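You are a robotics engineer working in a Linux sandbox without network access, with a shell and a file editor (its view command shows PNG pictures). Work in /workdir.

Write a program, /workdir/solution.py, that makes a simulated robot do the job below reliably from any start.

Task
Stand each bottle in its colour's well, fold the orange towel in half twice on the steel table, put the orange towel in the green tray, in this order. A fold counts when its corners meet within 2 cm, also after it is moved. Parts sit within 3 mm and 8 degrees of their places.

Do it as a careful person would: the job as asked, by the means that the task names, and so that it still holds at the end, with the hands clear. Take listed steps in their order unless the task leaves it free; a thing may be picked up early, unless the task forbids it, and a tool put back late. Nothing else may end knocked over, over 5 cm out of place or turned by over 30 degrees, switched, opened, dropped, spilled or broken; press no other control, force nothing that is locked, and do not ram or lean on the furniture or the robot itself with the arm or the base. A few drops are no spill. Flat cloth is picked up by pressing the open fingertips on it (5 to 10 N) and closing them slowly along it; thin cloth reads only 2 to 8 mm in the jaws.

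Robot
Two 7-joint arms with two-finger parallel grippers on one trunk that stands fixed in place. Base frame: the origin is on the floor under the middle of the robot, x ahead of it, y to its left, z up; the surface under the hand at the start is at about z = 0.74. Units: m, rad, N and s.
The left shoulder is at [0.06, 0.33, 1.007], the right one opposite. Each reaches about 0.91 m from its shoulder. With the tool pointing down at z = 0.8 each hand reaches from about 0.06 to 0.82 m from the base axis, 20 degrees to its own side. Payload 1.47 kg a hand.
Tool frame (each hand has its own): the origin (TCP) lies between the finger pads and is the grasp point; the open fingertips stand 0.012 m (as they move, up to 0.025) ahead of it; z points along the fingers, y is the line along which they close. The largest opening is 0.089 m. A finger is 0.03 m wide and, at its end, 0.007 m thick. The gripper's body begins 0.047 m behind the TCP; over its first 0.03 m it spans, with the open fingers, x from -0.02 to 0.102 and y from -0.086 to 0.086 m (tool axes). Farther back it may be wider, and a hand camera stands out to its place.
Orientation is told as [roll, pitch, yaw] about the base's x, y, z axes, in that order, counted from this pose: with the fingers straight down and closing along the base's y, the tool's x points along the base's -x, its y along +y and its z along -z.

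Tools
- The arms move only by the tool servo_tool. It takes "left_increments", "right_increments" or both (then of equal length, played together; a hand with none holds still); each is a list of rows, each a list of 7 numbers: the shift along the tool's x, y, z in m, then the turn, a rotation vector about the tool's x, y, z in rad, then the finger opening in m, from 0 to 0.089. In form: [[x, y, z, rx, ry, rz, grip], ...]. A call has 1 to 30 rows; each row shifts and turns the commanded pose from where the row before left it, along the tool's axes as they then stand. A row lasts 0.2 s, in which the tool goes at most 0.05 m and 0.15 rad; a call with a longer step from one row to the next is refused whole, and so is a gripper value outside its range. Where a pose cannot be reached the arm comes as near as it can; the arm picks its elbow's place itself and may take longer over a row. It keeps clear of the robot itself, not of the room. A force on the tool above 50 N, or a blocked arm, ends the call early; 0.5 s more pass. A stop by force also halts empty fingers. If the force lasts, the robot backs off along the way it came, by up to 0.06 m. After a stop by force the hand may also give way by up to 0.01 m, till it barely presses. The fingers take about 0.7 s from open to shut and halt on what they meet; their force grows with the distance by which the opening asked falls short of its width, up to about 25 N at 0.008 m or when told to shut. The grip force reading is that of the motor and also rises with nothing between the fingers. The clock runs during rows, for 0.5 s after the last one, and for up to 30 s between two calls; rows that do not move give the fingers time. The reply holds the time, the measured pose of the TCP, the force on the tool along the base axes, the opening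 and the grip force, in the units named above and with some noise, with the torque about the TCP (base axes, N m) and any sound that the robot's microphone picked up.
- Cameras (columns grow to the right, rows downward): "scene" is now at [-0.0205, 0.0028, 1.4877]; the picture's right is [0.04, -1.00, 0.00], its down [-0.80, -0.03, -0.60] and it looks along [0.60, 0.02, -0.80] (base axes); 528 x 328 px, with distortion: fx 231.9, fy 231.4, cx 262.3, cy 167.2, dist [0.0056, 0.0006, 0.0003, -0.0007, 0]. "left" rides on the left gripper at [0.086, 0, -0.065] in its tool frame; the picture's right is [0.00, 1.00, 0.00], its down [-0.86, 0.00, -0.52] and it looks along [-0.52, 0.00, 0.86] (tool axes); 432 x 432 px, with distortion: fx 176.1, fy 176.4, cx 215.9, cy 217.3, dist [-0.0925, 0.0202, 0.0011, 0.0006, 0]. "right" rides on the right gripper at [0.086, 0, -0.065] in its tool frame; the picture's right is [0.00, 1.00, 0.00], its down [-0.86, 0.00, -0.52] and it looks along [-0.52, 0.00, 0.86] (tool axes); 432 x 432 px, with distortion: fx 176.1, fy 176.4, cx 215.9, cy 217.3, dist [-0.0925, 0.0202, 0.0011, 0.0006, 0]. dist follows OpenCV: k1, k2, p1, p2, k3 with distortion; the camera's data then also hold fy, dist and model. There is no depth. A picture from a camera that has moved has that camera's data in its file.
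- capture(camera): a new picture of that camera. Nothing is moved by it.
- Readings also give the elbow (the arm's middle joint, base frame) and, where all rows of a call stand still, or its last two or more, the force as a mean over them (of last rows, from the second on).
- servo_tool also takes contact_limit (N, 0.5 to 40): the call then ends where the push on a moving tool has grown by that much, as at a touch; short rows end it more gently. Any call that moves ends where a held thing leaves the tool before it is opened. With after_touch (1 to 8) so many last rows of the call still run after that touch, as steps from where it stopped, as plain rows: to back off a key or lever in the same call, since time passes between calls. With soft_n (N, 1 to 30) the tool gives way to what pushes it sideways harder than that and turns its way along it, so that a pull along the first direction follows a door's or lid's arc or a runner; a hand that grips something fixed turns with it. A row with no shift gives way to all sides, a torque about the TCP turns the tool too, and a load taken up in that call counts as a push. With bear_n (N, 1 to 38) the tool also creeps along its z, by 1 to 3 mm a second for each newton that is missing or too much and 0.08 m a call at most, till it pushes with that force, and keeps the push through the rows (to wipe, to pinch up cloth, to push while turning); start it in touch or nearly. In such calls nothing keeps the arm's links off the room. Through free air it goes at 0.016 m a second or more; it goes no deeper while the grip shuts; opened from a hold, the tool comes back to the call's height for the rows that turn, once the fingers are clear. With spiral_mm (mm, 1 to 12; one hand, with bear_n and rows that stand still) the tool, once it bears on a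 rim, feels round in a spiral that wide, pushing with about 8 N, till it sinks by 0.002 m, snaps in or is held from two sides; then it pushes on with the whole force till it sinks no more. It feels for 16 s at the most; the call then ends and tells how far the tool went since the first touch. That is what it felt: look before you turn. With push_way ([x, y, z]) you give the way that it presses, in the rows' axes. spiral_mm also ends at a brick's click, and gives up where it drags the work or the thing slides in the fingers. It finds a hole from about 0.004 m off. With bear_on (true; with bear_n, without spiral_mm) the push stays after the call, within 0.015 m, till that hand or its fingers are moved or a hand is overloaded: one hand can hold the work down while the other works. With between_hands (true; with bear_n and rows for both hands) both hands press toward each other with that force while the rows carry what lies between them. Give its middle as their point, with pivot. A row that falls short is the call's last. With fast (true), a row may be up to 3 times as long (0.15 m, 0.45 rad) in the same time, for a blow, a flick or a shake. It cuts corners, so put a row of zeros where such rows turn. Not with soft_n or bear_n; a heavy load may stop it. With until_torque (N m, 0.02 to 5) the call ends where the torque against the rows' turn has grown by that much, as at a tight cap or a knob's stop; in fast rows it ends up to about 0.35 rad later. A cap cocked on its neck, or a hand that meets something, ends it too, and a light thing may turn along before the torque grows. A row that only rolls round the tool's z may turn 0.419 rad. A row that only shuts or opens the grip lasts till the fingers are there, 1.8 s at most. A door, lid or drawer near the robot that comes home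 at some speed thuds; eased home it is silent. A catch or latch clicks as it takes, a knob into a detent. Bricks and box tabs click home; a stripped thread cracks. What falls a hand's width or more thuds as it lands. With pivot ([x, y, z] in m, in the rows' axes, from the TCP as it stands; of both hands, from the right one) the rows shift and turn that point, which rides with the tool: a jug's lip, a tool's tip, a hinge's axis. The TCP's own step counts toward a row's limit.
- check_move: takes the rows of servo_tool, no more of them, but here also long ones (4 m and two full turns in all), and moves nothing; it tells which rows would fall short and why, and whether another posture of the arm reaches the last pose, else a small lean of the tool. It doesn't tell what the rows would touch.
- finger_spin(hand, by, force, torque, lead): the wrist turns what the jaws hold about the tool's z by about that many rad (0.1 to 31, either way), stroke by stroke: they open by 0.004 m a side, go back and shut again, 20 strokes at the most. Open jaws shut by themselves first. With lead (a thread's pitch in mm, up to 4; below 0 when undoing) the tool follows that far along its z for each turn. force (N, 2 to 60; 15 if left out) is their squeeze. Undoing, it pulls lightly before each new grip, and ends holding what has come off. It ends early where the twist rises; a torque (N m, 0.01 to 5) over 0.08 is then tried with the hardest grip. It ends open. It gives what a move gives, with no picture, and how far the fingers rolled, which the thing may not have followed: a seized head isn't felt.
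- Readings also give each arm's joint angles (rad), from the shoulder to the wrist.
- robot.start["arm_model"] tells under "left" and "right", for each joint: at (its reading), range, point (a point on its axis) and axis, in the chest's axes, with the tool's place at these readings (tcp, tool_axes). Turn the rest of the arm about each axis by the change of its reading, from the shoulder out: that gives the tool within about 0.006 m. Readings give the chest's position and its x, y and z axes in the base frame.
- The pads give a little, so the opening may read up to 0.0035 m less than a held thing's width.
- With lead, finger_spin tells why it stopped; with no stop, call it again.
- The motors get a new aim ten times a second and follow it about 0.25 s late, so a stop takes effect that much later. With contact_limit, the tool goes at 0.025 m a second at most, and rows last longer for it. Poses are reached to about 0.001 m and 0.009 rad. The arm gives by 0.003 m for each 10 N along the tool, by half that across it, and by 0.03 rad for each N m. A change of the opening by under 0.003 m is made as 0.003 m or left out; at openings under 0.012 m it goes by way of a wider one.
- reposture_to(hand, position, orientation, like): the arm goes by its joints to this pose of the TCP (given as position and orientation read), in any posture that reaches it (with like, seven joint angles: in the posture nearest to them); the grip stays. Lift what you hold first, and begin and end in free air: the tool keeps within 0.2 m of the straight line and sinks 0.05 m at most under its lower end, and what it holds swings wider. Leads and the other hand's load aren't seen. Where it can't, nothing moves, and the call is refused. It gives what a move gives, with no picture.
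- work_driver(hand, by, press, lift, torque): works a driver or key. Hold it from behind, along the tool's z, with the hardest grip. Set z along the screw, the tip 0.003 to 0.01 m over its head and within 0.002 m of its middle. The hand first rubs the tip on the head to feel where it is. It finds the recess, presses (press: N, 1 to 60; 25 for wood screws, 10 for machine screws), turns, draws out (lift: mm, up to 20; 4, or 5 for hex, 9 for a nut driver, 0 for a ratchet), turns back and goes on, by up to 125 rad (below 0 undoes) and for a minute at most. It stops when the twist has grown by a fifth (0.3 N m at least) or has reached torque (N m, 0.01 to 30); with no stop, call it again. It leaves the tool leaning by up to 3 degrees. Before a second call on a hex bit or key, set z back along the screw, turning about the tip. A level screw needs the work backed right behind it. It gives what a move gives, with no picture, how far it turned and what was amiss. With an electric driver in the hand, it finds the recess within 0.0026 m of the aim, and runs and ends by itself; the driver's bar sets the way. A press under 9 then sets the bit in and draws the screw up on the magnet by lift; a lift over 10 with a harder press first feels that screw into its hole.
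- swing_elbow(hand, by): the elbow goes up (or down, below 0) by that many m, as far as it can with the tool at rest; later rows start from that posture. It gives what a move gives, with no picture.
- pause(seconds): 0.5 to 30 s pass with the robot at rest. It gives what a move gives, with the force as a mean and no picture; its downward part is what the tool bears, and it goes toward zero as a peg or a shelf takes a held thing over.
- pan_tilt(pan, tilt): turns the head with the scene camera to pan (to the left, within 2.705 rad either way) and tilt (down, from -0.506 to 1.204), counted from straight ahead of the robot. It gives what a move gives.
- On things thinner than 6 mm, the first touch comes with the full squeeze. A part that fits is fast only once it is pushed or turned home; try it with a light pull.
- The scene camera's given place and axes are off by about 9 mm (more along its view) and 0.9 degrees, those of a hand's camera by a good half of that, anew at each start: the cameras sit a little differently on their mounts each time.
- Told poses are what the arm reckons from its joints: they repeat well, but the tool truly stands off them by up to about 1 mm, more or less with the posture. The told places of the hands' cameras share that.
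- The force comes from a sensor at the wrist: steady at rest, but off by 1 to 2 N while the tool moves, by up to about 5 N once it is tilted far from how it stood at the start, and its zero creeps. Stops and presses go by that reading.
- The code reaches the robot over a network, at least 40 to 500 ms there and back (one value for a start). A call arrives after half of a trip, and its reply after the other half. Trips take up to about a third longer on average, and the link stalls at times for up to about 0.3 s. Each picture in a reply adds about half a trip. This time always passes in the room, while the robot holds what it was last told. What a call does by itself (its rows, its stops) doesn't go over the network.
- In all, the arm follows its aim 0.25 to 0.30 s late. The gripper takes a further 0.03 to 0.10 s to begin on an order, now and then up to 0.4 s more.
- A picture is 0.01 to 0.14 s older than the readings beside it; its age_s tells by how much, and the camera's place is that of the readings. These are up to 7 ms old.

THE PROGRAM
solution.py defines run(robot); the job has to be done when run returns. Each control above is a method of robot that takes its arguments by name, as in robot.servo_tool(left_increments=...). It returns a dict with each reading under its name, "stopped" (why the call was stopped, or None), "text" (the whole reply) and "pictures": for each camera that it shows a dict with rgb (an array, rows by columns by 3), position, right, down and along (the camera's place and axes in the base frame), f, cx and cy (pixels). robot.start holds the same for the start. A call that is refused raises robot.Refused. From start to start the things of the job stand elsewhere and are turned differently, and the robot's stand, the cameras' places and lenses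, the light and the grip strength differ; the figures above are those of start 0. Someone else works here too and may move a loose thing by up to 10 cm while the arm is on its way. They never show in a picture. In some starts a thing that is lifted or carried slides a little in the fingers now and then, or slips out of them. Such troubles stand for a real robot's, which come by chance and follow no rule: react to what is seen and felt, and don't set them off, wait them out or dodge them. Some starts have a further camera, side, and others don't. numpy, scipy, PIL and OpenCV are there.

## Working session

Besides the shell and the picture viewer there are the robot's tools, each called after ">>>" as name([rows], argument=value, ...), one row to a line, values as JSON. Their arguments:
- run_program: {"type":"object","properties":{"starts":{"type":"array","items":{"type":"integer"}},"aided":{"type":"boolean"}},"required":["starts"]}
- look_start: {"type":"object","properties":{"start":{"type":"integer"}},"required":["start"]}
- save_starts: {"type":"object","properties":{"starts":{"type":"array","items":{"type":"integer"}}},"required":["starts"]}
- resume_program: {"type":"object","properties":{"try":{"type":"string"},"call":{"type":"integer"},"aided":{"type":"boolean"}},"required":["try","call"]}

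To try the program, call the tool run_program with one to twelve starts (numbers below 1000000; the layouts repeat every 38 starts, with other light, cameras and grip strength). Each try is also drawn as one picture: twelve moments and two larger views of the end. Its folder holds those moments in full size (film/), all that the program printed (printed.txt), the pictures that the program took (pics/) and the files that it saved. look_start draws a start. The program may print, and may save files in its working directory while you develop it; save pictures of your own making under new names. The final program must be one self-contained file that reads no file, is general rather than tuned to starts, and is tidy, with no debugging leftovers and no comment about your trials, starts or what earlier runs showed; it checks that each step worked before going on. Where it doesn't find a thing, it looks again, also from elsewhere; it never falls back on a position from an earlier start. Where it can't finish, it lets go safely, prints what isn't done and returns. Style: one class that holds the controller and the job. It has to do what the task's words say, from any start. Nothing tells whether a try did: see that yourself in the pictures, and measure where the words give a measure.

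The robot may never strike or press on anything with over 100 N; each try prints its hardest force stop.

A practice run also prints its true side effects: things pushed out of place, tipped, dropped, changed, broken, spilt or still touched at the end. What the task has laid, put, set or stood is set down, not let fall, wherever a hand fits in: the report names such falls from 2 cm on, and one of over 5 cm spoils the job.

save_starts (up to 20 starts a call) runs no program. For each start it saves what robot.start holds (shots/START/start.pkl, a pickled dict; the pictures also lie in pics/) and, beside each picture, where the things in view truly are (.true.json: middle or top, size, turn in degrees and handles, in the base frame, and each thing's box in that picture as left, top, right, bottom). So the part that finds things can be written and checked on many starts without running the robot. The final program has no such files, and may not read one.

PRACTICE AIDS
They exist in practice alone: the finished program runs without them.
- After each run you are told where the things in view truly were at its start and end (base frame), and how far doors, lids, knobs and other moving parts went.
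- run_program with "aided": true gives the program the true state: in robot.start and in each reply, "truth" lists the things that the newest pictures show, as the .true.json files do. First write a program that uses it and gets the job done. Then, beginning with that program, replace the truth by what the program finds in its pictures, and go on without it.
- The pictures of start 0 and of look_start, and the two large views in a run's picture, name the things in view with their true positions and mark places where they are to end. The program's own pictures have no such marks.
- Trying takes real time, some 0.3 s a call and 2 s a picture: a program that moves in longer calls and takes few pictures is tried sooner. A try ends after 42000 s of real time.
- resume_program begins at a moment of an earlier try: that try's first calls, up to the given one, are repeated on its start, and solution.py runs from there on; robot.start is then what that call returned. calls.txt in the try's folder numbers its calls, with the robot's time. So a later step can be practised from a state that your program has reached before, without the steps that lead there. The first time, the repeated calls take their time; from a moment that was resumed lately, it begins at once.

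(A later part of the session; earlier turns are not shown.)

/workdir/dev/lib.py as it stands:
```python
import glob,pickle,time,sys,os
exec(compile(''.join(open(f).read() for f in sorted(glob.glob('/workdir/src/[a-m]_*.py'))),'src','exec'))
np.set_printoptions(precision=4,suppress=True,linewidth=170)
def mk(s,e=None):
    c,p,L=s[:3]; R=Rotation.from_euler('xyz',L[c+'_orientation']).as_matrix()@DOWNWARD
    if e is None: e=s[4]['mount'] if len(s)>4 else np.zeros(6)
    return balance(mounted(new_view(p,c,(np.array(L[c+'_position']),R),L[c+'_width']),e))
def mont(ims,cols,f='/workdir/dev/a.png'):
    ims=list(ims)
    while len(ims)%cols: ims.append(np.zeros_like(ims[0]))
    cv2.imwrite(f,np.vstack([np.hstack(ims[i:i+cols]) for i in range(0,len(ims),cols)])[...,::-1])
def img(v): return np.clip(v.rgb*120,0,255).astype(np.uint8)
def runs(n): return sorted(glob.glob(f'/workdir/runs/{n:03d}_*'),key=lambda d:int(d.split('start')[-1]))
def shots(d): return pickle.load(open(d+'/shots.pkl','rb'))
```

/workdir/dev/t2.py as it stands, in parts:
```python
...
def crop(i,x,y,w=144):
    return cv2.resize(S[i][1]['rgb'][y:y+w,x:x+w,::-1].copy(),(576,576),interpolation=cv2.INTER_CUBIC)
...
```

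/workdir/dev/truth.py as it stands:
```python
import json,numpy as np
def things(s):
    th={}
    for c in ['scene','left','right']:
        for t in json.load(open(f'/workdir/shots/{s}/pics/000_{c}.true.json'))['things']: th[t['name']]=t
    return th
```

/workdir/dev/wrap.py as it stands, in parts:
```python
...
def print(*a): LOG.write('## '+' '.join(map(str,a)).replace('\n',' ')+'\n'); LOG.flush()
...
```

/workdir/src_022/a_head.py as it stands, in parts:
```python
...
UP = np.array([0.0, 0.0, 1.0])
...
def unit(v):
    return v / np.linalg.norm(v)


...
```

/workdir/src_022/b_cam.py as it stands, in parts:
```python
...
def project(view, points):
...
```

```bash
cd /workdir; grep -n "first_fold" runs/023_start1012/log.txt | head -1; awk '/first_fold/{f=1} f' runs/023_start1012/log.txt | cut -c1-250 | head -70
```

```text
272:193 367 settle_over<first_fold l  p[0.5733, 0.2071, 0.865] F[0.6, 0.6, 0.5] M[-0.07, 0.09, -0.01] w0.0464 g0 q[0.2, 0.3, 0.0, 2.0, -0.0, 0.9, -1.4]  
193 367 settle_over<first_fold l  p[0.5733, 0.2071, 0.865] F[0.6, 0.6, 0.5] M[-0.07, 0.09, -0.01] w0.0464 g0 q[0.2, 0.3, 0.0, 2.0, -0.0, 0.9, -1.4]  
193 367 settle_over<first_fold r  p[0.5402, -0.1666, 0.8659] F[-0.6, -0.2, -0.6] M[0.03, -0.09, -0.02] w0.0473 g0 q[0.3, 0.2, 0.0, 2.0, -0.0, 0.9, -1.2]  
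194 pic34 left settle_over<first_fold
195 pic35 right settle_over<first_fold
196 369 pinch<first_fold l  p[0.5668, 0.2088, 0.7669] F[0.7, 0.7, 0.2] M[-0.08, 0.1, -0.01] w0.0464 g0 q[0.2, 0.5, 0.0, 2.0, -0.0, 0.6, -1.4]  
196 369 pinch<first_fold r  p[0.538, -0.1698, 0.7662] F[-0.4, 0.0, -0.8] M[0.0, -0.05, -0.02] w0.0473 g0 q[0.3, 0.4, 0.0, 2.1, -0.0, 0.6, -1.1]  
197 370 pinch<first_fold l {'bear_n': 7} p[0.5683, 0.2086, 0.7651] F[-1.2, 1.4, 8.4] M[-0.05, 0.14, 0.0] w0.0473 g2 q[0.2, 0.5, 0.0, 2.0, -0.0, 0.6, -1.4]  
197 370 pinch<first_fold r {'bear_n': 7} p[0.5398, -0.1692, 0.7646] F[-1.9, -0.6, 7.8] M[-0.04, 0.01, -0.02] w0.0476 g1 q[0.3, 0.4, 0.0, 2.1, -0.0, 0.6, -1.1]  
198 377 pinch<first_fold l {'bear_n': 7} p[0.5748, 0.208, 0.7666] F[9.0, -1.0, 7.0] M[-0.14, -0.13, 0.13] w0.0044 g8 q[0.2, 0.5, 0.0, 2.0, -0.0, 0.6, -1.4]  
198 377 pinch<first_fold r {'bear_n': 7} p[0.5402, -0.1691, 0.7661] F[-1.2, 0.6, 5.9] M[-0.03, -0.07, -0.02] w0.0027 g4 q[0.3, 0.4, 0.0, 2.1, -0.0, 0.6, -1.1]  
199 379 first_fold<fold_the_towel l  p[0.5702, 0.2078, 0.8986] F[0.6, 0.8, 0.5] M[-0.09, 0.08, 0.0] w0.0000 g23 q[0.2, 0.3, 0.1, 1.9, -0.0, 1.0, -1.4] stopped in row 6 (left hand): the held thing left the tool; the commanded pose is now the  
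199 379 first_fold<fold_the_towel r  p[0.5393, -0.169, 0.9026] F[-0.2, 1.0, -0.8] M[0.04, -0.11, -0.02] w0.0027 g4 q[0.3, 0.2, 0.1, 2.0, -0.0, 1.0, -1.2] stopped in row 6 (left hand): the held thing left the tool; the commanded pose is now the  
200 381 first_fold<fold_the_towel l  p[0.546, 0.1546, 0.9068] F[0.5, 0.8, 0.2] M[-0.1, 0.08, 0.0] w0.0000 g23 q[0.3, 0.2, 0.1, 2.0, -0.0, 1.0, -1.2] stopped in row 5 (right hand): the held thing left the tool; the commanded pose is now the 
200 381 first_fold<fold_the_towel r  p[0.5459, -0.2245, 0.9074] F[-0.8, 0.1, -0.7] M[-0.02, -0.11, -0.02] w0.0000 g23 q[0.2, 0.2, 0.0, 2.0, -0.0, 0.9, -1.4] stopped in row 5 (right hand): the held thing left the tool; the commanded pose is now the 
201 384 first_fold<fold_the_towel l  p[0.3979, 0.1539, 0.7741] F[0.5, 0.8, 0.2] M[-0.1, 0.08, 0.0] w0.0000 g23 q[0.3, 0.1, 0.2, 2.6, -0.0, 0.5, -1.1]  
201 384 first_fold<fold_the_towel r  p[0.3977, -0.2238, 0.774] F[-0.4, -0.2, 0.0] M[0.02, -0.04, -0.02] w0.0000 g23 q[0.2, 0.0, 0.1, 2.7, -0.0, 0.4, -1.3]  
202 385 first_fold<fold_the_towel l  p[0.3973, 0.1546, 0.774] F[0.2, 0.8, 0.2] M[-0.1, 0.03, 0.0] w0.0248 g0 q[0.3, 0.1, 0.2, 2.6, -0.0, 0.5, -1.1]  
202 385 first_fold<fold_the_towel r  p[0.3977, -0.2239, 0.7739] F[-0.3, -0.1, -0.1] M[0.01, -0.03, -0.02] w0.0248 g0 q[0.2, 0.0, 0.1, 2.7, -0.0, 0.4, -1.3]  
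203 387 first_fold<fold_the_towel l  p[0.3826, 0.1541, 0.9048] F[0.7, 0.6, 0.1] M[-0.07, 0.11, 0.01] w0.0248 g0 q[0.3, -0.3, 0.2, 2.5, 0.0, 0.9, -1.1]  
203 387 first_fold<fold_the_towel r  p[0.3825, -0.2241, 0.9053] F[-0.7, 0.0, -0.5] M[0.0, -0.11, -0.02] w0.0248 g0 q[0.2, -0.4, 0.1, 2.6, 0.0, 0.9, -1.3]  
204 388 travel<park l  p[0.3835, 0.1541, 0.9556] F[0.4, 0.8, 0.3] M[-0.1, 0.06, -0.01] w0.0248 g0 q[0.3, -0.3, 0.1, 2.4, 0.1, 1.1, -1.1]  
205 390 travel<park l rep p[0.319, 0.5811, 1.0302] F[0.3, 0.7, -0.1] M[-0.05, 0.05, -0.02] w0.0248 g0 q[-0.8, -0.5, -0.0, 2.4, 0.1, 1.1, -0.9]  
206 391 travel<look_from r  p[0.383, -0.2242, 0.9544] F[-0.7, 0.2, -0.5] M[-0.04, -0.09, -0.02] w0.0248 g0 q[0.2, -0.4, 0.1, 2.5, 0.0, 1.1, -1.3]  
207 395 travel<look_from r rep p[0.3582, 0.0002, 1.0504] F[-0.1, -0.7, 0.5] M[0.06, 0.02, 0.03] w0.0248 g0 q[1.0, -0.3, 0.0, 2.3, -0.5, 1.0, 1.3]  
208 397 look_from<find_patch r  p[0.3574, -0.0002, 1.0501] F[-0.6, -0.5, 0.1] M[0.04, -0.06, 0.02] w0.0887 g0 q[1.0, -0.3, 0.0, 2.3, -0.5, 1.0, 1.3]  
209 pic36 right look_from<find_patch
   T towel [[0.606,0.09,0.745],[0.652,-0.039,0.789],[0.699,0.206,0.753],[0.454,0.125,0.741]] dmax 261
## outline ('towel', (array([0.5943, 0.0596, 0.74  ]), np.float64(0.324), array([0.2033, 0.2362]), np.float64(1.024), np.True_))
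## Stopped, since the towel does not lie neatly folded. Not done: folding the towel; putting the towel in the tray.
210 400 travel<park r rep p[0.3198, -0.5806, 1.0298] F[0.0, -0.2, 0.1] M[0.01, 0.01, -0.01] w0.0887 g0 q[-0.8, -0.5, -0.0, 2.4, 0.1, 1.1, -0.9]  
## wall 1537
```

```bash
cd /workdir; cat > dev/lg.sh <<'E'
# usage: lg.sh RUN_START pattern [n]  : short log lines
awk "/$2/{f=1} f" /workdir/runs/0${1%_*}_start${1#*_}/log.txt | sed -e 's/ M\[[^]]*\]//; s/ q\[[^]]*\]//; s/np.float64//g; s/array//g; s/<[a-z_]* / /; s/stopped in//; s/, /,/g' | cut -c1-${4:-170} | head -${3:-30}
E
sh dev/lg.sh 23_1015 first_fold 24; echo; grep -h "held thing left" runs/0*/log.txt runs/0*/calls.txt 2>/dev/null | grep -v bottle | wc -l; grep -l "held thing left" runs/0*/log.txt | tr '\n' ' '
```

```text
241 496 settle_over l  p[0.5753,0.1369,0.8649] F[0.2,-0.4,-0.2] w0.0465 g0  
241 496 settle_over r  p[0.5428,-0.2365,0.8654] F[0.1,-0.6,0.1] w0.0473 g0  
242 pic44 left settle_over<first_fold
243 pic45 right settle_over<first_fold
244 498 pinch l  p[0.5679,0.1395,0.7666] F[0.0,-0.2,-0.2] w0.0465 g0  
244 498 pinch r  p[0.5392,-0.2381,0.7666] F[0.2,-0.4,0.4] w0.0473 g0  
245 500 pinch l {'bear_n': 7} p[0.5698,0.1388,0.7651] F[-1.4,0.7,8.0] w0.0467 g1  
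245 500 pinch r {'bear_n': 7} p[0.5408,-0.238,0.7648] F[-0.8,-1.0,7.4] w0.0480 g1  
246 507 pinch l {'bear_n': 7} p[0.5711,0.1379,0.7669] F[0.9,-0.7,6.8] w0.0040 g5  
246 507 pinch r {'bear_n': 7} p[0.541,-0.238,0.7665] F[0.4,0.1,6.4] w0.0032 g4  
247 509 first_fold l  p[0.5695,0.1381,0.9009] F[-0.1,-0.5,-0.2] w0.0000 g24  row 6 (left hand): the held thing left the tool; the commanded pose is now the  
247 509 first_fold r  p[0.5406,-0.2386,0.9026] F[0.5,0.2,-0.7] w0.0032 g3  row 6 (left hand): the held thing left the tool; the commanded pose is now the  
248 510 first_fold l  p[0.547,0.1526,0.9067] F[-0.2,-0.5,-0.2] w0.0000 g23  
248 510 first_fold r  p[0.5467,-0.2247,0.907] F[0.4,-0.4,-0.1] w0.0027 g3  
249 514 first_fold l  p[0.3995,0.152,0.7729] F[0.1,-0.3,-0.1] w0.0000 g23  
249 514 first_fold r  p[0.4073,-0.2197,0.7788] F[13.0,11.2,0.3] w0.0027 g28  
250 517 first_fold l  p[0.3995,0.1519,0.7731] F[0.1,-0.3,-0.2] w0.0248 g0  
250 517 first_fold r  p[0.4123,-0.2155,0.7819] F[0.1,-0.5,0.1] w0.0248 g0  
251 518 first_fold l  p[0.3835,0.1525,0.9053] F[-0.1,-0.5,-0.2] w0.0248 g0  
251 518 first_fold r  p[0.3753,-0.2323,0.8981] F[0.3,-0.6,0.2] w0.0248 g0  
252 520 travel l  p[0.3836,0.1526,0.9553] F[-0.1,-0.3,-0.1] w0.0248 g0  
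253 522 travel l rep p[0.3195,0.5806,1.0304] F[0.3,-0.2,0.1] w0.0248 g0  
254 523 travel r  p[0.3764,-0.2321,0.9554] F[-0.1,-1.0,0.1] w0.0248 g0  
255 527 travel r rep p[0.3585,-0.051,1.0497] F[0.3,-0.5,0.3] w0.0248 g0  

14
runs/007_start3/log.txt runs/010_start151/log.txt runs/012_start265/log.txt runs/012_start455/log.txt runs/015_start417/log.txt runs/016_start151/log.txt runs/020_start799/log.txt runs/020_start801/log.txt runs/020_start823/log.txt runs/020_start831/log.txt runs/021_start838/log.txt runs/021_start851/log.txt runs/023_start1010/log.txt runs/023_start1011/log.txt runs/023_start1012/log.txt runs/023_start1015/log.txt runs/023_start851/log.txt 
```

View /workdir/runs/023_start1012/film.png

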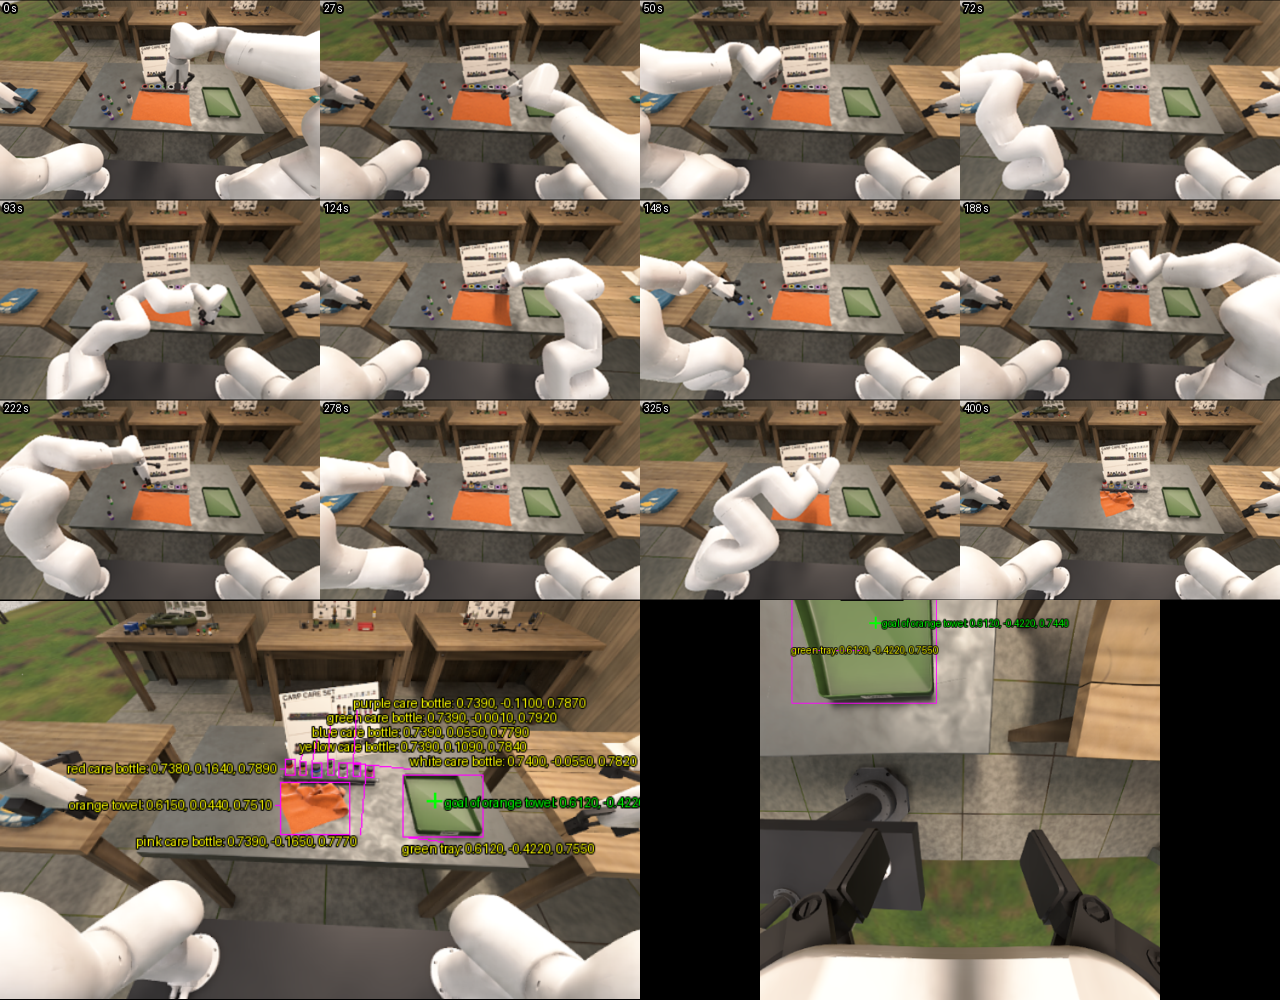

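```bash
cd /workdir; python3 - <<'E'
import glob,re
for d in sorted(glob.glob('runs/02[0-3]_start*')):
    try: L=open(d+'/log.txt').read().split('\n')
    except: continue
    P=[l for l in L if re.match(r'\d+ \d+ (pinch<first_fold|first_fold<)',l)]
    if not P: continue
    f=lambda l:'%s/%s'%(re.search(r' w0\.(\d+)',l)[1][1:],re.search(r' g(-?\d+)',l)[1])
    F=lambda l:re.search(r'F\[([^]]*)\]',l)[1].replace(' ','')
    print(d[5:],'|',' '.join(f(l) for l in P[4:6]),'|',' '.join(f(l) for l in P[6:12]),'|',F(P[4]),F(P[5]),'| lift',F(P[6]),'LEFT' if any('held' in l for l in P) else '')
E
```

```text
020_start799 | 331/17 029/5 | 331/17 029/5 331/18 029/5 331/17 029/5 | 0.2,-0.5,6.0 0.0,-0.4,6.4 | lift -0.4,-0.5,0.0 
020_start801 | 028/5 031/3 | 028/5 031/3 028/5 031/3 028/5 031/3 | -1.0,-0.2,7.2 -1.2,0.3,7.4 | lift -0.3,0.0,0.4 
020_start804 | 032/4 032/4 | 029/3 029/4 029/3 029/4 029/4 032/4 | 0.0,-0.1,7.5 -0.8,0.8,7.0 | lift 0.3,-0.2,-0.2 
020_start806 | 026/8 026/9 | 026/8 026/9 026/8 026/9 026/7 026/9 | 1.4,-0.9,5.5 -0.3,0.4,7.3 | lift 0.9,-0.3,0.7 
020_start810 | 029/21 029/7 | 025/21 029/7 025/21 029/7 025/21 029/7 | 9.8,-0.8,7.0 -1.6,0.1,7.2 | lift -1.2,0.4,-0.8 
020_start811 | 029/4 024/27 | 029/5 024/28 029/5 024/28 029/5 024/28 | -1.6,0.2,6.0 -0.7,0.2,6.8 | lift -0.8,0.4,0.3 
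020_start819 | 024/28 024/27 | 024/28 024/28 024/28 024/28 024/28 024/27 | -0.2,-0.2,6.9 -1.7,0.2,7.8 | lift -0.9,-0.1,0.0 
020_start823 | 025/28 025/28 | 025/28 025/27 025/28 025/28 025/28 025/28 | 1.2,0.1,6.1 -0.7,1.5,6.4 | lift 0.1,0.1,-0.5 
020_start824 | 032/5 029/4 | 029/5 029/4 029/5 029/4 029/5 029/4 | 0.2,-0.2,6.7 -0.6,0.1,7.5 | lift 0.2,-1.1,-0.5 
020_start827 | 037/4 030/10 | 033/3 030/10 033/3 030/10 033/3 030/10 | -0.5,1.0,7.5 -0.4,0.0,6.8 | lift 0.0,0.0,-0.4 
020_start830 | 043/3 031/3 | 024/23 031/4 024/23 031/4 024/22 031/4 | 0.1,0.6,8.3 -0.7,-0.2,7.2 | lift 0.3,0.2,-1.1 
020_start831 | 032/3 029/7 | 032/4 029/7 032/4 029/7 032/4 029/7 | -1.2,-0.2,7.0 -0.9,-0.7,8.6 | lift -0.3,-0.3,0.1 
021_start838 | 033/4 033/4 | 033/4 026/4 033/3 026/3 033/3 026/3 | -0.1,-0.6,6.9 0.1,0.0,7.1 | lift 0.3,-0.1,0.0 
021_start840 | 027/6 027/4 | 027/6 027/5 027/6 027/5 027/6 027/5 | 0.7,-0.8,6.5 -1.4,0.7,7.0 | lift 0.5,-0.6,0.4 
021_start841 | 024/28 024/28 | 024/28 024/28 024/27 024/28 024/28 024/28 | -0.4,-0.2,7.0 -1.3,-0.1,7.6 | lift 0.0,-0.5,-0.1 
021_start842 | 029/5 029/8 | 029/6 029/8 029/6 029/8 029/6 029/8 | 0.4,-0.3,5.8 -0.5,-0.1,7.1 | lift -0.7,-0.6,0.0 
021_start843 | 027/9 027/4 | 027/8 027/4 027/8 027/4 027/8 027/4 | 0.0,-0.3,6.3 -0.3,0.9,6.8 | lift 0.0,-0.3,-0.3 
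021_start845 | 031/4 028/6 | 031/3 028/6 031/3 028/6 031/3 028/6 | -0.5,1.4,7.1 -0.7,0.5,8.2 | lift -0.1,0.4,-0.3 
021_start846 | 032/4 032/4 | 029/4 029/4 029/4 029/4 029/4 032/3 | -0.1,-0.6,6.9 -1.3,-0.4,7.3 | lift -0.2,-0.3,-0.3 
021_start847 | 033/5 033/4 | 029/4 029/4 029/5 029/4 029/5 029/4 | 0.5,0.8,7.1 -0.9,-0.1,7.3 | lift 0.6,0.1,0.2 
021_start851 | 032/3 032/4 | 032/3 027/4 032/3 027/3 032/3 032/4 | -0.2,0.4,5.7 -0.8,-0.5,8.0 | lift -0.2,0.8,0.6 
021_start852 | 025/27 044/3 | 025/28 025/28 025/28 025/27 025/28 025/28 | -0.4,-0.2,6.8 -1.1,0.5,7.2 | lift 0.0,-0.3,-0.6 
021_start855 | 028/7 028/8 | 028/7 028/7 028/7 028/7 028/7 028/7 | -1.1,-0.2,6.9 -0.1,-0.2,7.4 | lift -0.2,-1.1,-0.6 
021_start856 | 027/6 027/5 | 027/6 027/5 027/5 027/6 027/6 027/6 | -0.3,1.6,7.6 -1.8,0.4,7.3 | lift 0.3,0.8,-0.7 
022_start874 | 027/12 027/6 | 027/13 027/5 027/12 027/5 027/12 027/5 | 0.0,-0.4,7.4 -1.3,0.2,7.3 | lift -0.4,0.1,0.4 
022_start875 | 027/7 027/8 | 027/7 027/8 027/7 027/8 027/7 027/8 | -1.0,0.1,7.8 -0.3,-0.9,7.2 | lift -0.1,-0.1,-0.2 
022_start876 | 032/5 029/6 | 029/5 029/5 029/5 029/5 029/5 029/6 | -0.2,-0.3,8.4 -0.7,-1.0,7.9 | lift 0.3,-0.1,-0.7 
022_start877 | 029/5 023/28 | 029/5 023/28 029/5 023/28 029/4 023/27 | -0.7,-0.1,7.9 -1.2,0.9,7.2 | lift 0.0,-0.3,-0.2 
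022_start889 | 028/6 028/6 | 028/6 028/6 028/6 028/6 028/6 028/6 | -0.1,0.7,6.7 0.7,0.7,5.1 | lift -0.2,-0.2,-0.3 
022_start897 | 028/6 028/6 | 028/7 028/6 028/6 028/6 028/7 028/6 | 0.4,-0.7,6.0 -1.7,-0.1,8.6 | lift 0.2,-0.2,0.0 
022_start903 | 033/4 033/3 | 033/4 033/3 033/4 033/3 033/3 033/3 | -0.4,0.7,7.7 -0.4,0.3,7.1 | lift 0.2,0.3,-0.6 
022_start910 | 027/6 027/4 | 027/6 027/4 027/6 027/4 027/6 027/4 | 0.4,-0.8,6.0 -1.0,-1.0,7.7 | lift 0.2,-0.3,-0.7 
022_start911 | 028/8 028/8 | 028/7 028/7 028/7 028/7 028/7 028/7 | -0.9,-0.1,8.0 -0.4,0.5,6.8 | lift -0.4,-0.5,-0.7 
022_start912 | 031/4 028/7 | 031/3 028/6 031/4 028/6 031/3 028/6 | -0.2,-0.5,7.1 -0.3,0.1,7.2 | lift -0.2,-0.3,0.0 
022_start948 | 032/4 032/4 | 032/3 028/4 032/4 028/4 032/3 032/4 | -2.0,0.2,7.4 -0.9,1.0,7.0 | lift -0.4,-0.8,0.0 
022_start949 | 027/7 027/5 | 027/8 027/5 027/8 027/5 027/7 027/5 | -1.1,0.6,7.3 -1.5,0.4,7.4 | lift 0.1,-0.6,-0.5 
023_start1005 | 029/7 029/8 | 029/8 029/7 029/8 029/7 029/8 029/7 | -1.0,-0.2,7.2 -1.5,-0.5,7.0 | lift -0.7,0.0,-0.5 
023_start1006 | 032/3 032/3 | 032/4 032/2 032/3 032/3 032/3 032/3 | 0.2,-0.1,7.3 -0.5,1.3,5.8 | lift 0.3,-0.3,-0.9 
023_start1012 | 044/8 027/4 | 000/23 027/4 000/23 000/23 000/23 000/23 | 9.0,-1.0,7.0 -1.2,0.6,5.9 | lift 0.6,0.8,0.5 LEFT
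023_start1015 | 040/5 032/4 | 000/24 032/3 000/23 027/3 000/23 027/28 | 0.9,-0.7,6.8 0.4,0.1,6.4 | lift -0.1,-0.5,-0.2 LEFT
023_start1016 | 032/4 028/6 | 032/3 028/6 032/4 028/6 032/3 028/6 | -0.6,0.3,6.5 -0.9,0.7,7.8 | lift -0.8,0.5,0.0 
023_start1018 | 029/7 029/4 | 029/7 029/4 029/6 029/4 029/7 029/4 | -0.9,0.6,7.0 -1.2,-0.2,7.2 | lift 0.2,-0.1,-0.1 
023_start1019 | 040/3 040/3 | 023/21 023/20 023/21 023/21 023/20 023/22 | -0.3,-0.2,7.0 -1.7,0.3,7.3 | lift 0.0,-0.1,-0.2 
023_start1022 | 031/3 027/4 | 024/23 027/4 024/22 027/4 024/23 027/4 | -0.4,-0.5,7.8 -0.2,-0.3,7.2 | lift -0.2,-0.4,-0.1 
023_start851 | 027/5 027/7 | 027/5 027/6 027/5 027/6 027/5 027/7 | -1.3,1.2,7.7 0.0,0.9,6.2 | lift 0.0,0.6,0.7 
```

```bash
cd /workdir; cat dev/sp.py dev/z.py; grep -n "T towel" runs/023_start1015/log.txt runs/023_start1012/log.txt | cut -c1-200; grep -n "pic" runs/023_start1015/log.txt | sed -n '1,6p;44,60p' | cut -c1-90
```

```text
from lib import *
# usage: sp.py cols run_start=i,j,k ...   (indices into shots.pkl)
cols=int(sys.argv[1]); W=min(864,1728//cols); ims=[]
for arg in sys.argv[2:]:
    rs,_,sel=arg.partition('='); r,_,st=rs.partition('_')
    S=shots(sorted(glob.glob(f'/workdir/runs/{int(r):03d}_*start{st}'))[0])
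    for i in (range(*map(int,sel.split(':'))) if ':' in sel else map(int,sel.split(','))):
        im=cv2.resize(np.ascontiguousarray(S[i][1]['rgb']),(W,W),interpolation=cv2.INTER_CUBIC if W>432 else cv2.INTER_AREA)
        cv2.putText(im,f'{st}:{i}',(5,W-8),0,0.6,(0,0,255),2); ims.append(im)
mont(ims,cols)
from lib import *
# zoom on the towel's corners: z.py cols halfsize run_start=i,j
cols=int(sys.argv[1]); H=int(sys.argv[2]); W=min(576,1728//cols); ims=[]
for arg in sys.argv[3:]:
    rs,_,sel=arg.partition('='); r,_,st=rs.partition('_')
    S=shots(sorted(glob.glob(f'/workdir/runs/{int(r):03d}_*start{st}'))[0])
    for i in map(int,sel.split(',')):
        v=mk(S[i]); C=np.array([t for t in S[i][3] if 'towel' in t['name']][0]['own_corners'])
        c=project(v,C.mean(0)-v.pose[1][:,0]*.06*(v.pose[1][2,2]<0))
        M=np.array([[W/2/H,0,W/2-c[0]*W/2/H],[0,W/2/H,W/2-c[1]*W/2/H]])
        im=cv2.warpAffine(np.ascontiguousarray(S[i][1]['rgb']),M,(W,W),flags=cv2.INTER_CUBIC)
        for j,p in enumerate(project(v,C)): cv2.putText(im,str(j),tuple((M@[*p,1]).astype(int)),0,.4,(0,0,255),1)
        cv2.putText(im,f'{st}:{i}',(5,W-8),0,0.6,(0,0,255),2); ims.append(im)
mont(ims,cols)
runs/023_start1015/log.txt:9:   T towel [[0.398,-0.258,0.741],[0.678,-0.273,0.741],[0.702,0.14,0.75],[0.429,0.163,0.741]] dmax 502
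runs/023_start1015/log.txt:358:   T towel [[0.448,-0.186,0.741],[0.544,-0.176,0.741],[0.702,0.129,0.741],[0.524,0.099,0.741]] dmax 404
runs/023_start1012/log.txt:9:   T towel [[0.398,-0.191,0.741],[0.677,-0.205,0.741],[0.707,0.213,0.741],[0.429,0.23,0.741]] dmax 508
runs/023_start1012/log.txt:298:   T towel [[0.606,0.09,0.745],[0.652,-0.039,0.789],[0.699,0.206,0.753],[0.454,0.125,0.741]] dmax 261
11:2 pic0 right find_the_rack
13:4 pic1 left find_the_rack
18:8 pic2 right look_from<uncover_wells
23:10 pic3 right calibrate_cameras
25:12 pic4 right calibrate_cameras
27:14 pic5 right calibrate_cameras
327:237 pic43 right look_from<find_patch
334:242 pic44 left settle_over<first_fold
335:243 pic45 right settle_over<first_fold
357:257 pic46 right look_from<find_patch
```

```bash
cd /workdir/dev; cat > crop.py <<'E'
from lib import *
# crop.py cols halfsize x,y,z run_start=i,j ... (a new x,y,z may come between)
cols=int(sys.argv[1]); H=int(sys.argv[2]); W=min(576,1728//cols); ims=[]
for arg in sys.argv[3:]:
    if '=' not in arg: P=np.array(list(map(float,arg.split(',')))); continue
    rs,_,sel=arg.partition('='); r,_,st=rs.partition('_')
    S=shots(sorted(glob.glob(f'/workdir/runs/{int(r):03d}_*start{st}'))[0])
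    for i in map(int,sel.split(',')):
        v=mk(S[i]); c=project(v,P)
        M=np.array([[W/2/H,0,W/2-c[0]*W/2/H],[0,W/2/H,W/2-c[1]*W/2/H]])
        im=cv2.warpAffine(np.ascontiguousarray(S[i][1]['rgb']),M,(W,W),flags=cv2.INTER_CUBIC)
        cv2.putText(im,f'{st}:{i}',(5,W-8),0,0.6,(0,0,255),2); ims.append(im)
mont(ims,cols)
E
python3 crop.py 4 55 .70,.13,.745 23_1015=2,8,44,46 .70,.21,.745 23_1012=2,8,34,36
```

```text
(no output)
```

View /workdir/dev/a.png

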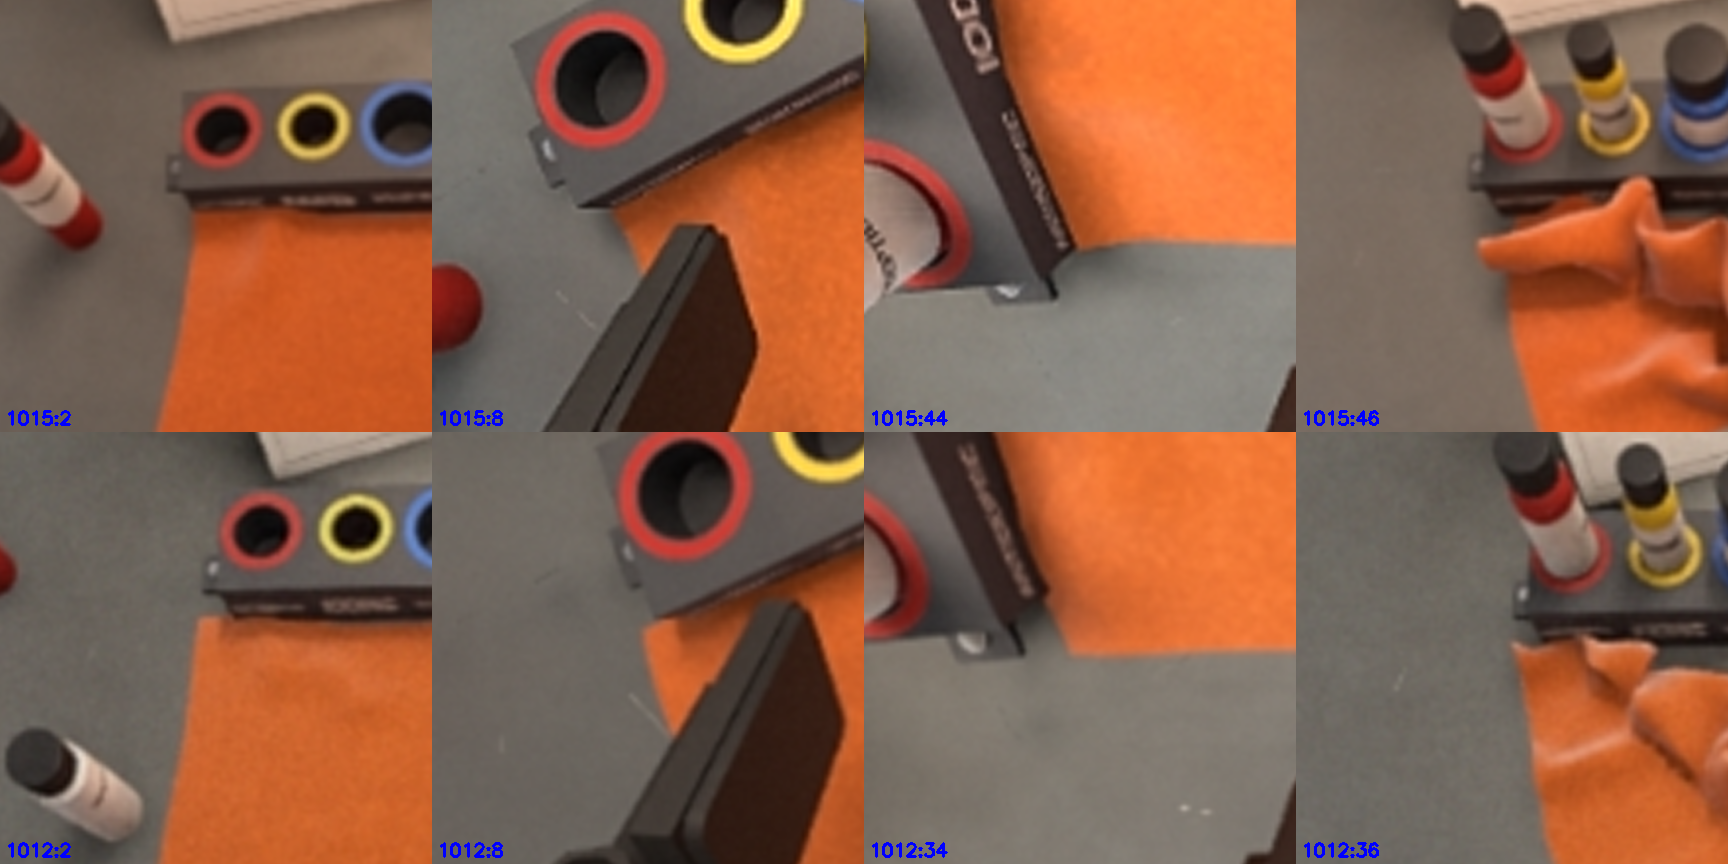

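```bash
cd /workdir/dev; cat > t21.py <<'E'
from lib import *
from truth import things
import re
done={}
for d in sorted(glob.glob('/workdir/runs/0[12]*_start*')):
    s=int(d.split('start')[1]); 
    try: L=open(d+'/log.txt').read()
    except: continue
    if 'first_fold' in L: done.setdefault(s%38,[]).append(('X' if re.search('first_fold.*held thing',L) else 'ok')+('d' if 'drag_towel<uncover' in L else ''))
for s in range(38):
    th=things(s); tb=th['steel table']['top']; T=th['orange towel']; C=np.array(T['own_corners'])-[tb[0],tb[1],.74]
    # nominal far edge from the near edge
    v=unit(C[3]-C[0]); u=np.cross(v,UP); far=[C[0]+u*.28,C[3]+u*.28]
    ys=np.array([-.195,.195]); xs=np.interp(ys,[far[0][1],far[1][1]],[far[0][0],far[1][0]])
    print(s,'far x at rack ends',(xs*1000).round().astype(int),'true',(C[1]*1000).round().astype(int),(C[2]*1000).round().astype(int),done.get(s,'')[-4:])
print(T.keys()); print([k for k in th])
E
python3 t21.py
```

```text
0 far x at rack ends [-91 -81] true [ -91 -214    1] [-81 208   1] ['ok', 'ok', 'ok']
1 far x at rack ends [-26 -24] true [ -29 -219   12] [-38 198  26] ['ok', 'okd']
2 far x at rack ends [-41 -35] true [ -42 -199    1] [-36 216   6] ['okd', 'okd']
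3 far x at rack ends [-44 -45] true [ -43 -218    1] [-45 202   1] ['ok', 'ok']
4 far x at rack ends [-52 -51] true [ -52 -196    1] [-51 226   1] ['ok']
5 far x at rack ends [-55 -29] true [ -58 -223    1] [-38 193  23] ['okd']
6 far x at rack ends [-75 -83] true [ -75 -197    1] [-84 225   1] ['ok', 'ok']
7 far x at rack ends [-41 -61] true [ -42 -184    1] [-63 238   1] ['ok']
8 far x at rack ends [  9 -12] true [  -2 -186   31] [-17 230  20] ['ok']
9 far x at rack ends [-70 -61] true [ -70 -211    1] [-61 212   1] ['ok']
10 far x at rack ends [-81 -81] true [ -81 -219    1] [-81 203   1] ['ok']
11 far x at rack ends [-51 -44] true [ -51 -214    1] [-44 208   1] ['ok']
12 far x at rack ends [-71 -29] true [ -73 -210    1] [-31 208   1] ['ok']
13 far x at rack ends [-71 -74] true [ -71 -220    1] [-74 202   1] ['ok']
14 far x at rack ends [-2 -6] true [ -15 -198   35] [-18 220  32] ['ok']
15 far x at rack ends [-42 -35] true [ -43 -220    1] [-38 199  13] ['ok', 'okd', 'ok']
16 far x at rack ends [-65 -44] true [ -67 -228    1] [-45 194   1] ['ok']
17 far x at rack ends [-55 -51] true [ -55 -214    1] [-51 208   1] ['ok']
18 far x at rack ends [-27 -21] true [ -31 -225    6] [-38 191  30] ['okd']
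19 far x at rack ends [-88 -68] true [ -89 -226    1] [-68 196   1] ['ok']
20 far x at rack ends [-94 -40] true [ -96 -214    1] [-38 205   1] ['ok']
21 far x at rack ends [-98 -88] true [ -98 -204    1] [-87 218   1] ['ok']
22 far x at rack ends [-72 -85] true [ -72 -192    1] [-87 230   1] 
23 far x at rack ends [-63 -40] true [ -64 -211    1] [-39 210   1] ['ok']
24 far x at rack ends [-62 -33] true [ -63 -205    1] [-33 213   1] ['X']
25 far x at rack ends [-8 12] true [ -16 -221   23] [  0 193  33] ['ok']
26 far x at rack ends [-75 -67] true [ -75 -204    1] [-67 219   1] ['ok']
27 far x at rack ends [-60 -32] true [ -62 -223    1] [-38 190  10] ['X']
28 far x at rack ends [-44 -63] true [ -44 -185    1] [-65 236   1] ['ok']
29 far x at rack ends [-43 -45] true [ -43 -213    1] [-45 207   1] ['ok', 'okd']
30 far x at rack ends [-55 -22] true [ -58 -222    1] [-38 196  29] ['okd']
31 far x at rack ends [-50 -50] true [ -50 -194    1] [-56 228   1] ['ok']
32 far x at rack ends [-40 -33] true [ -40 -222    1] [-38 196  17] ['ok']
33 far x at rack ends [-84 -78] true [ -84 -189    1] [-78 233   1] ['ok']
34 far x at rack ends [-70 -61] true [ -70 -211    1] [-61 212   1] ['ok']
35 far x at rack ends [-33 -26] true [ -36 -206   11] [-35 213  22] 
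36 far x at rack ends [-85 -80] true [ -85 -225    1] [-80 197   1] ['ok', 'ok']
37 far x at rack ends [-55 -41] true [ -56 -225    1] [-41 197   1] ['ok', 'ok']
dict_keys(['name', 'centre', 'corners', 'top_z', 'own_corners', 'lies_open', 'box'])
['red care bottle', 'yellow care bottle', 'blue care bottle', 'green care bottle', 'white care bottle', 'purple care bottle', 'pink care bottle', 'orange towel', 'steel table', 'tray', 'green tray', 'leaflet']
```

```bash
cd /workdir; for s in runs/023_start*; do echo -n "${s#*start} "; grep -h "seated_score" $s/log.txt | sed 's/## seated_score //' | tr -d '\n ' | cut -c1-200; echo; done; grep -n "pic.*empty_wells" runs/023_start1023/log.txt | cut -c1-60 | head -3;  grep "T white\|T purple" runs/023_start1023/log.txt | cut -c1-100; sed -n '128,131p;206,232p' runs/023_start1023/log.txt | sed -e 's/ M\[[^]]*\]//; s/np.float64//g; s/array//g; s/<[a-z_]* / /; s/stopped in//; s/, /,/g' | cut -c1-190
```

```text
1005 (0,0.6)(1,0.59)(2,0.57)(3,0.68)(4,0.67)(5,0.76)(6,0.5)

1006 (0,0.7)(1,0.67)(2,0.48)(3,0.66)(4,0.68)(5,0.65)(6,0.48)

1010 (0,0.75)(2,0.65)(3,0.66)(4,0.64)(5,0.59)(6,0.54)(0,0.73)(2,0.58)(3,0.65)(4,0.69)(5,0.57)(6,0.45)(0,0.75)(2,0.67)(3,0.53)(4,0.62)(5,0.62)(6,0.59)

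1011 (0,0.77)(1,0.53)(2,0.41)(3,0.62)(4,0.79)(5,0.75)(0,0.75)(1,0.54)(2,0.46)(3,0.7)(4,0.75)(5,0.79)(0,0.77)(1,0.57)(2,0.41)(3,0.68)(4,0.76)(5,0.76)

1012 (0,0.73)(1,0.41)(2,0.64)(3,0.62)(4,0.59)(5,0.65)(6,0.45)

1015 (0,0.7)(1,0.46)(2,0.73)(3,0.42)(4,0.37)(5,0.55)(6,0.27)

1016 (0,0.69)(1,0.64)(2,0.49)(3,0.51)(4,0.87)(5,0.82)(6,0.61)

1018 (0,0.77)(1,0.44)(2,0.54)(3,0.61)(4,0.56)(5,0.63)(6,0.44)

1019 (0,0.67)(1,0.57)(2,0.54)(3,0.67)(4,0.75)(5,0.67)(6,0.38)

1022 (0,0.76)(1,0.56)(2,0.42)(3,0.5)(4,0.58)(5,0.53)(6,0.31)

1023 (0,0.45)(1,0.46)(2,0.34)(3,0.23)(4,0.59)(5,0.48)(6,0.16)(6,0.02)(6,0.14)(0,0.52)(1,0.41)(2,0.31)(3,0.41)(4,0.54)(5,0.57)(0,0.55)(1,0.4)(2,0.34)(3,0.45)(4,0.61)(5,0.55)

851 (0,0.61)(1,0.46)(2,0.19)(3,0.49)(4,0.32)(5,0.36)(6,0.13)(2,0.51)(6,0.32)

312:232 pic44 right look_from<empty_wells
322:235 pic45 right look_from<empty_wells
326:238 pic46 right look_from<empty_wells
   T white [0.634,0.5,0.777,0.0]
   T purple [0.35,0.361,0.782,0.0]
   T white [0.551,-0.054,0.93,0.0]
   T white [0.689,-0.054,0.902,0.0]
   T white [0.69,-0.055,0.839,0.0]
   T white [0.689,-0.054,0.782,0.0]
   T purple [0.549,-0.11,0.931,0.001]
   T purple [0.657,-0.109,0.912,0.001]
   T purple [0.489,0.321,0.929,0.001]
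   T purple [0.488,0.321,0.907,0.001]
   T purple [0.49,0.321,0.817,0.001]
   T purple [0.489,0.321,0.782,0.0]
   T purple [0.548,-0.11,0.927,0.001]
   T purple [0.689,-0.11,0.908,0.0]
   T purple [0.688,-0.109,0.843,0.001]
   T purple [0.689,-0.11,0.787,0.0]
96 227 take_bottle r  p[0.4525,-0.2371,0.8902] F[-0.2,-0.2,0.4] w0.0889 g0 q[0.2,-0.1,0.0,2.4,0.0,0.9,-0.0]  
97 pic24 right bottle_under<take_bottle
## fit_standing ((-0.186713763113145),([ 0.4683,-0.2501, 0.74  ]))
## move_bottle ('white','right',None,False)
157 371 take_bottle l  p[0.3482,0.36,0.8914] F[-0.2,0.0,0.0] w0.0889 g0 q[-0.1,-0.9,0.0,3.1,0.1,0.5,-0.2]  
158 pic36 left bottle_under<take_bottle
## fit_standing ((0.6492498603137389),([0.3498,0.3612,0.74  ]))
159 374 take_bottle l  p[0.35,0.362,0.8502] F[-0.2,0.0,0.0] w0.0371 g0 q[0.5,-1.0,-1.0,3.1,-1.3,0.6,0.6]  
160 pic37 left bottle_under<take_bottle
## fit_standing ((0.899984184555652),([0.3498,0.3617,0.74  ]))
161 378 take_bottle l {'contact_limit': 3} p[0.35,0.3622,0.8093] F[-0.3,0.3,0.0] w0.0371 g0 q[0.6,-0.8,-1.3,3.0,-1.7,0.4,0.9]  
162 380 take_bottle l  p[0.3498,0.362,0.8094] F[-0.3,0.2,0.0] w0.0248 g27 q[0.6,-0.8,-1.3,3.0,-1.7,0.4,0.9]  
163 382 take_bottle l  p[0.3504,0.3626,0.9249] F[-0.2,0.1,-0.5] w0.0248 g27 q[0.5,-1.3,-0.7,3.0,-0.9,1.0,0.5]  
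164 388 carry_bottle l  p[0.5484,-0.1093,0.9583] F[-0.3,0.3,-0.4] w0.0248 g27 q[2.9,-0.7,-2.0,1.7,-0.5,0.8,-0.3]  
   T purple [0.549,-0.11,0.931,0.001]
166 389 travel l  p[0.5479,-0.1095,0.9539] F[-0.2,0.8,-0.7] w0.0248 g28 q[2.9,-0.7,-2.0,1.7,-0.5,0.8,-0.3]  
167 392 carry_bottle l  p[0.6567,-0.109,0.9394] F[-0.2,0.5,-0.4] w0.0248 g27 q[3.1,-1.3,-1.6,1.1,-1.2,1.2,-0.3]  
   T purple [0.657,-0.109,0.912,0.001]
168 393 carry_bottle l  p[0.6567,-0.1091,0.9395] F[-0.2,0.5,-0.2] w0.0248 g27 q[3.1,-1.3,-1.6,1.1,-1.2,1.2,-0.3]  
169 398 carry_bottle l  p[0.4885,0.3207,0.9564] F[-0.3,0.3,-0.5] w0.0248 g28 q[1.4,-1.2,-1.1,2.5,-1.3,1.2,0.9]  
   T purple [0.489,0.321,0.929,0.001]
170 401 travel l rep p[0.4888,0.3205,0.9553] F[-0.4,0.1,-0.3] w0.0248 g27 q[0.0,-0.4,0.0,2.6,-0.0,0.4,0.0]  
171 402 carry_bottle l  p[0.4881,0.3203,0.9344] F[-0.2,-0.1,-0.5] w0.0248 g27 q[0.0,-0.3,0.0,2.7,-0.0,0.4,0.0]  
   T purple [0.488,0.321,0.907,0.001]
172 404 stand_bottle l  p[0.4894,0.3215,0.8442] F[-0.1,0.2,-0.5] w0.0248 g27 q[-0.0,-0.1,0.0,2.8,-0.1,0.0,0.1]  
   T purple [0.49,0.321,0.817,0.001]
173 408 stand_bottle l {'contact_limit': 2.5} p[0.4892,0.3211,0.8093] F[-0.6,0.3,1.0] w0.0248 g27 q[0.1,0.1,-0.2,2.7,-0.5,-0.1,0.4]  row 14 (left hand): the force on the tool changed by as m
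   T purple [0.489,0.321,0.782,0.0]
174 411 let_go_bottle l  p[0.4892,0.3211,0.8092] F[-0.1,0.2,-0.1] w0.0364 g0 q[0.1,0.1,-0.2,2.7,-0.5,-0.1,0.4]  
175 413 let_go_bottle l  p[0.4885,0.3206,0.9042] F[-0.2,0.2,-0.3] w0.0364 g0 q[0.1,-0.3,-0.1,2.7,-0.1,0.3,0.1]  
## move_bottle ('purple','left',None,True)
```

```bash
cd /workdir/dev; cat lib.py; grep -n "pic.*survey" ../runs/023_start1010/log.txt | awk '{print $2}' | tr '\n' ' '; echo; grep -n "pic.*survey" ../runs/023_start1011/log.txt | awk '{print $2}' | tr '\n' ' '; echo; grep "T yellow" ../runs/023_start1010/log.txt;  grep "T pink" ../runs/023_start1011/log.txt; grep "held thing" ../runs/023_start101[01]/log.txt | cut -c1-140
```

```text
import glob,pickle,time,sys,os
exec(compile(''.join(open(f).read() for f in sorted(glob.glob('/workdir/src/[a-m]_*.py'))),'src','exec'))
np.set_printoptions(precision=4,suppress=True,linewidth=170)
def mk(s,e=None):
    c,p,L=s[:3]; R=Rotation.from_euler('xyz',L[c+'_orientation']).as_matrix()@DOWNWARD
    if e is None: e=s[4]['mount'] if len(s)>4 else np.zeros(6)
    return balance(mounted(new_view(p,c,(np.array(L[c+'_position']),R),L[c+'_width']),e))
def mont(ims,cols,f='/workdir/dev/a.png'):
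    ims=list(ims)
    while len(ims)%cols: ims.append(np.zeros_like(ims[0]))
    cv2.imwrite(f,np.vstack([np.hstack(ims[i:i+cols]) for i in range(0,len(ims),cols)])[...,::-1])
def img(v): return np.clip(v.rgb*120,0,255).astype(np.uint8)
def runs(n): return sorted(glob.glob(f'/workdir/runs/{n:03d}_*'),key=lambda d:int(d.split('start')[-1]))
def shots(d): return pickle.load(open(d+'/shots.pkl','rb'))
pic11 pic12 pic13 pic14 pic23 pic24 pic25 pic26 pic29 pic30 pic31 pic32 pic40 pic41 pic42 pic43 pic44 pic45 pic46 pic47 pic48 pic49 pic51 pic52 pic53 pic54 pic55 pic56 pic57 pic58 pic59 pic60 
pic12 pic13 pic14 pic15 pic18 pic19 pic20 pic21 pic22 pic23 pic24 pic25 pic26 pic27 pic43 pic44 pic45 pic46 pic47 pic48 pic49 pic50 pic51 pic52 pic54 pic55 pic56 pic57 pic58 pic59 pic60 pic61 pic62 pic63 
   T yellow [0.415,0.395,0.779,0.0]
   T yellow [0.414,0.397,0.779,0.0]
   T yellow [0.403,0.299,0.766,0.081]
   T yellow [0.402,0.3,0.754,0.09]
   T pink [0.499,0.465,0.772,0.0]
   T pink [0.476,0.38,0.761,0.092]
   T pink [0.476,0.385,0.755,0.09]
../runs/023_start1010/log.txt:101 204 take_bottle<move_bottle l  p[0.4155, 0.3943, 0.8876] F[-0.2, -0.2, -1.2] M[0.04, -0.04, -0.02] w0.0000
../runs/023_start1010/log.txt:125 242 carry_bottle<seat_bottle l  p[0.4761, 0.2414, 0.9541] F[-0.2, -0.3, -0.6] M[0.03, -0.03, -0.01] w0.000
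../runs/023_start1011/log.txt:50 86 carry_bottle<stand_bottle l  p[0.4579, 0.3729, 0.9544] F[0.0, 0.7, 0.8] M[-0.1, 0.01, 0.0] w0.0000 g20 q
```

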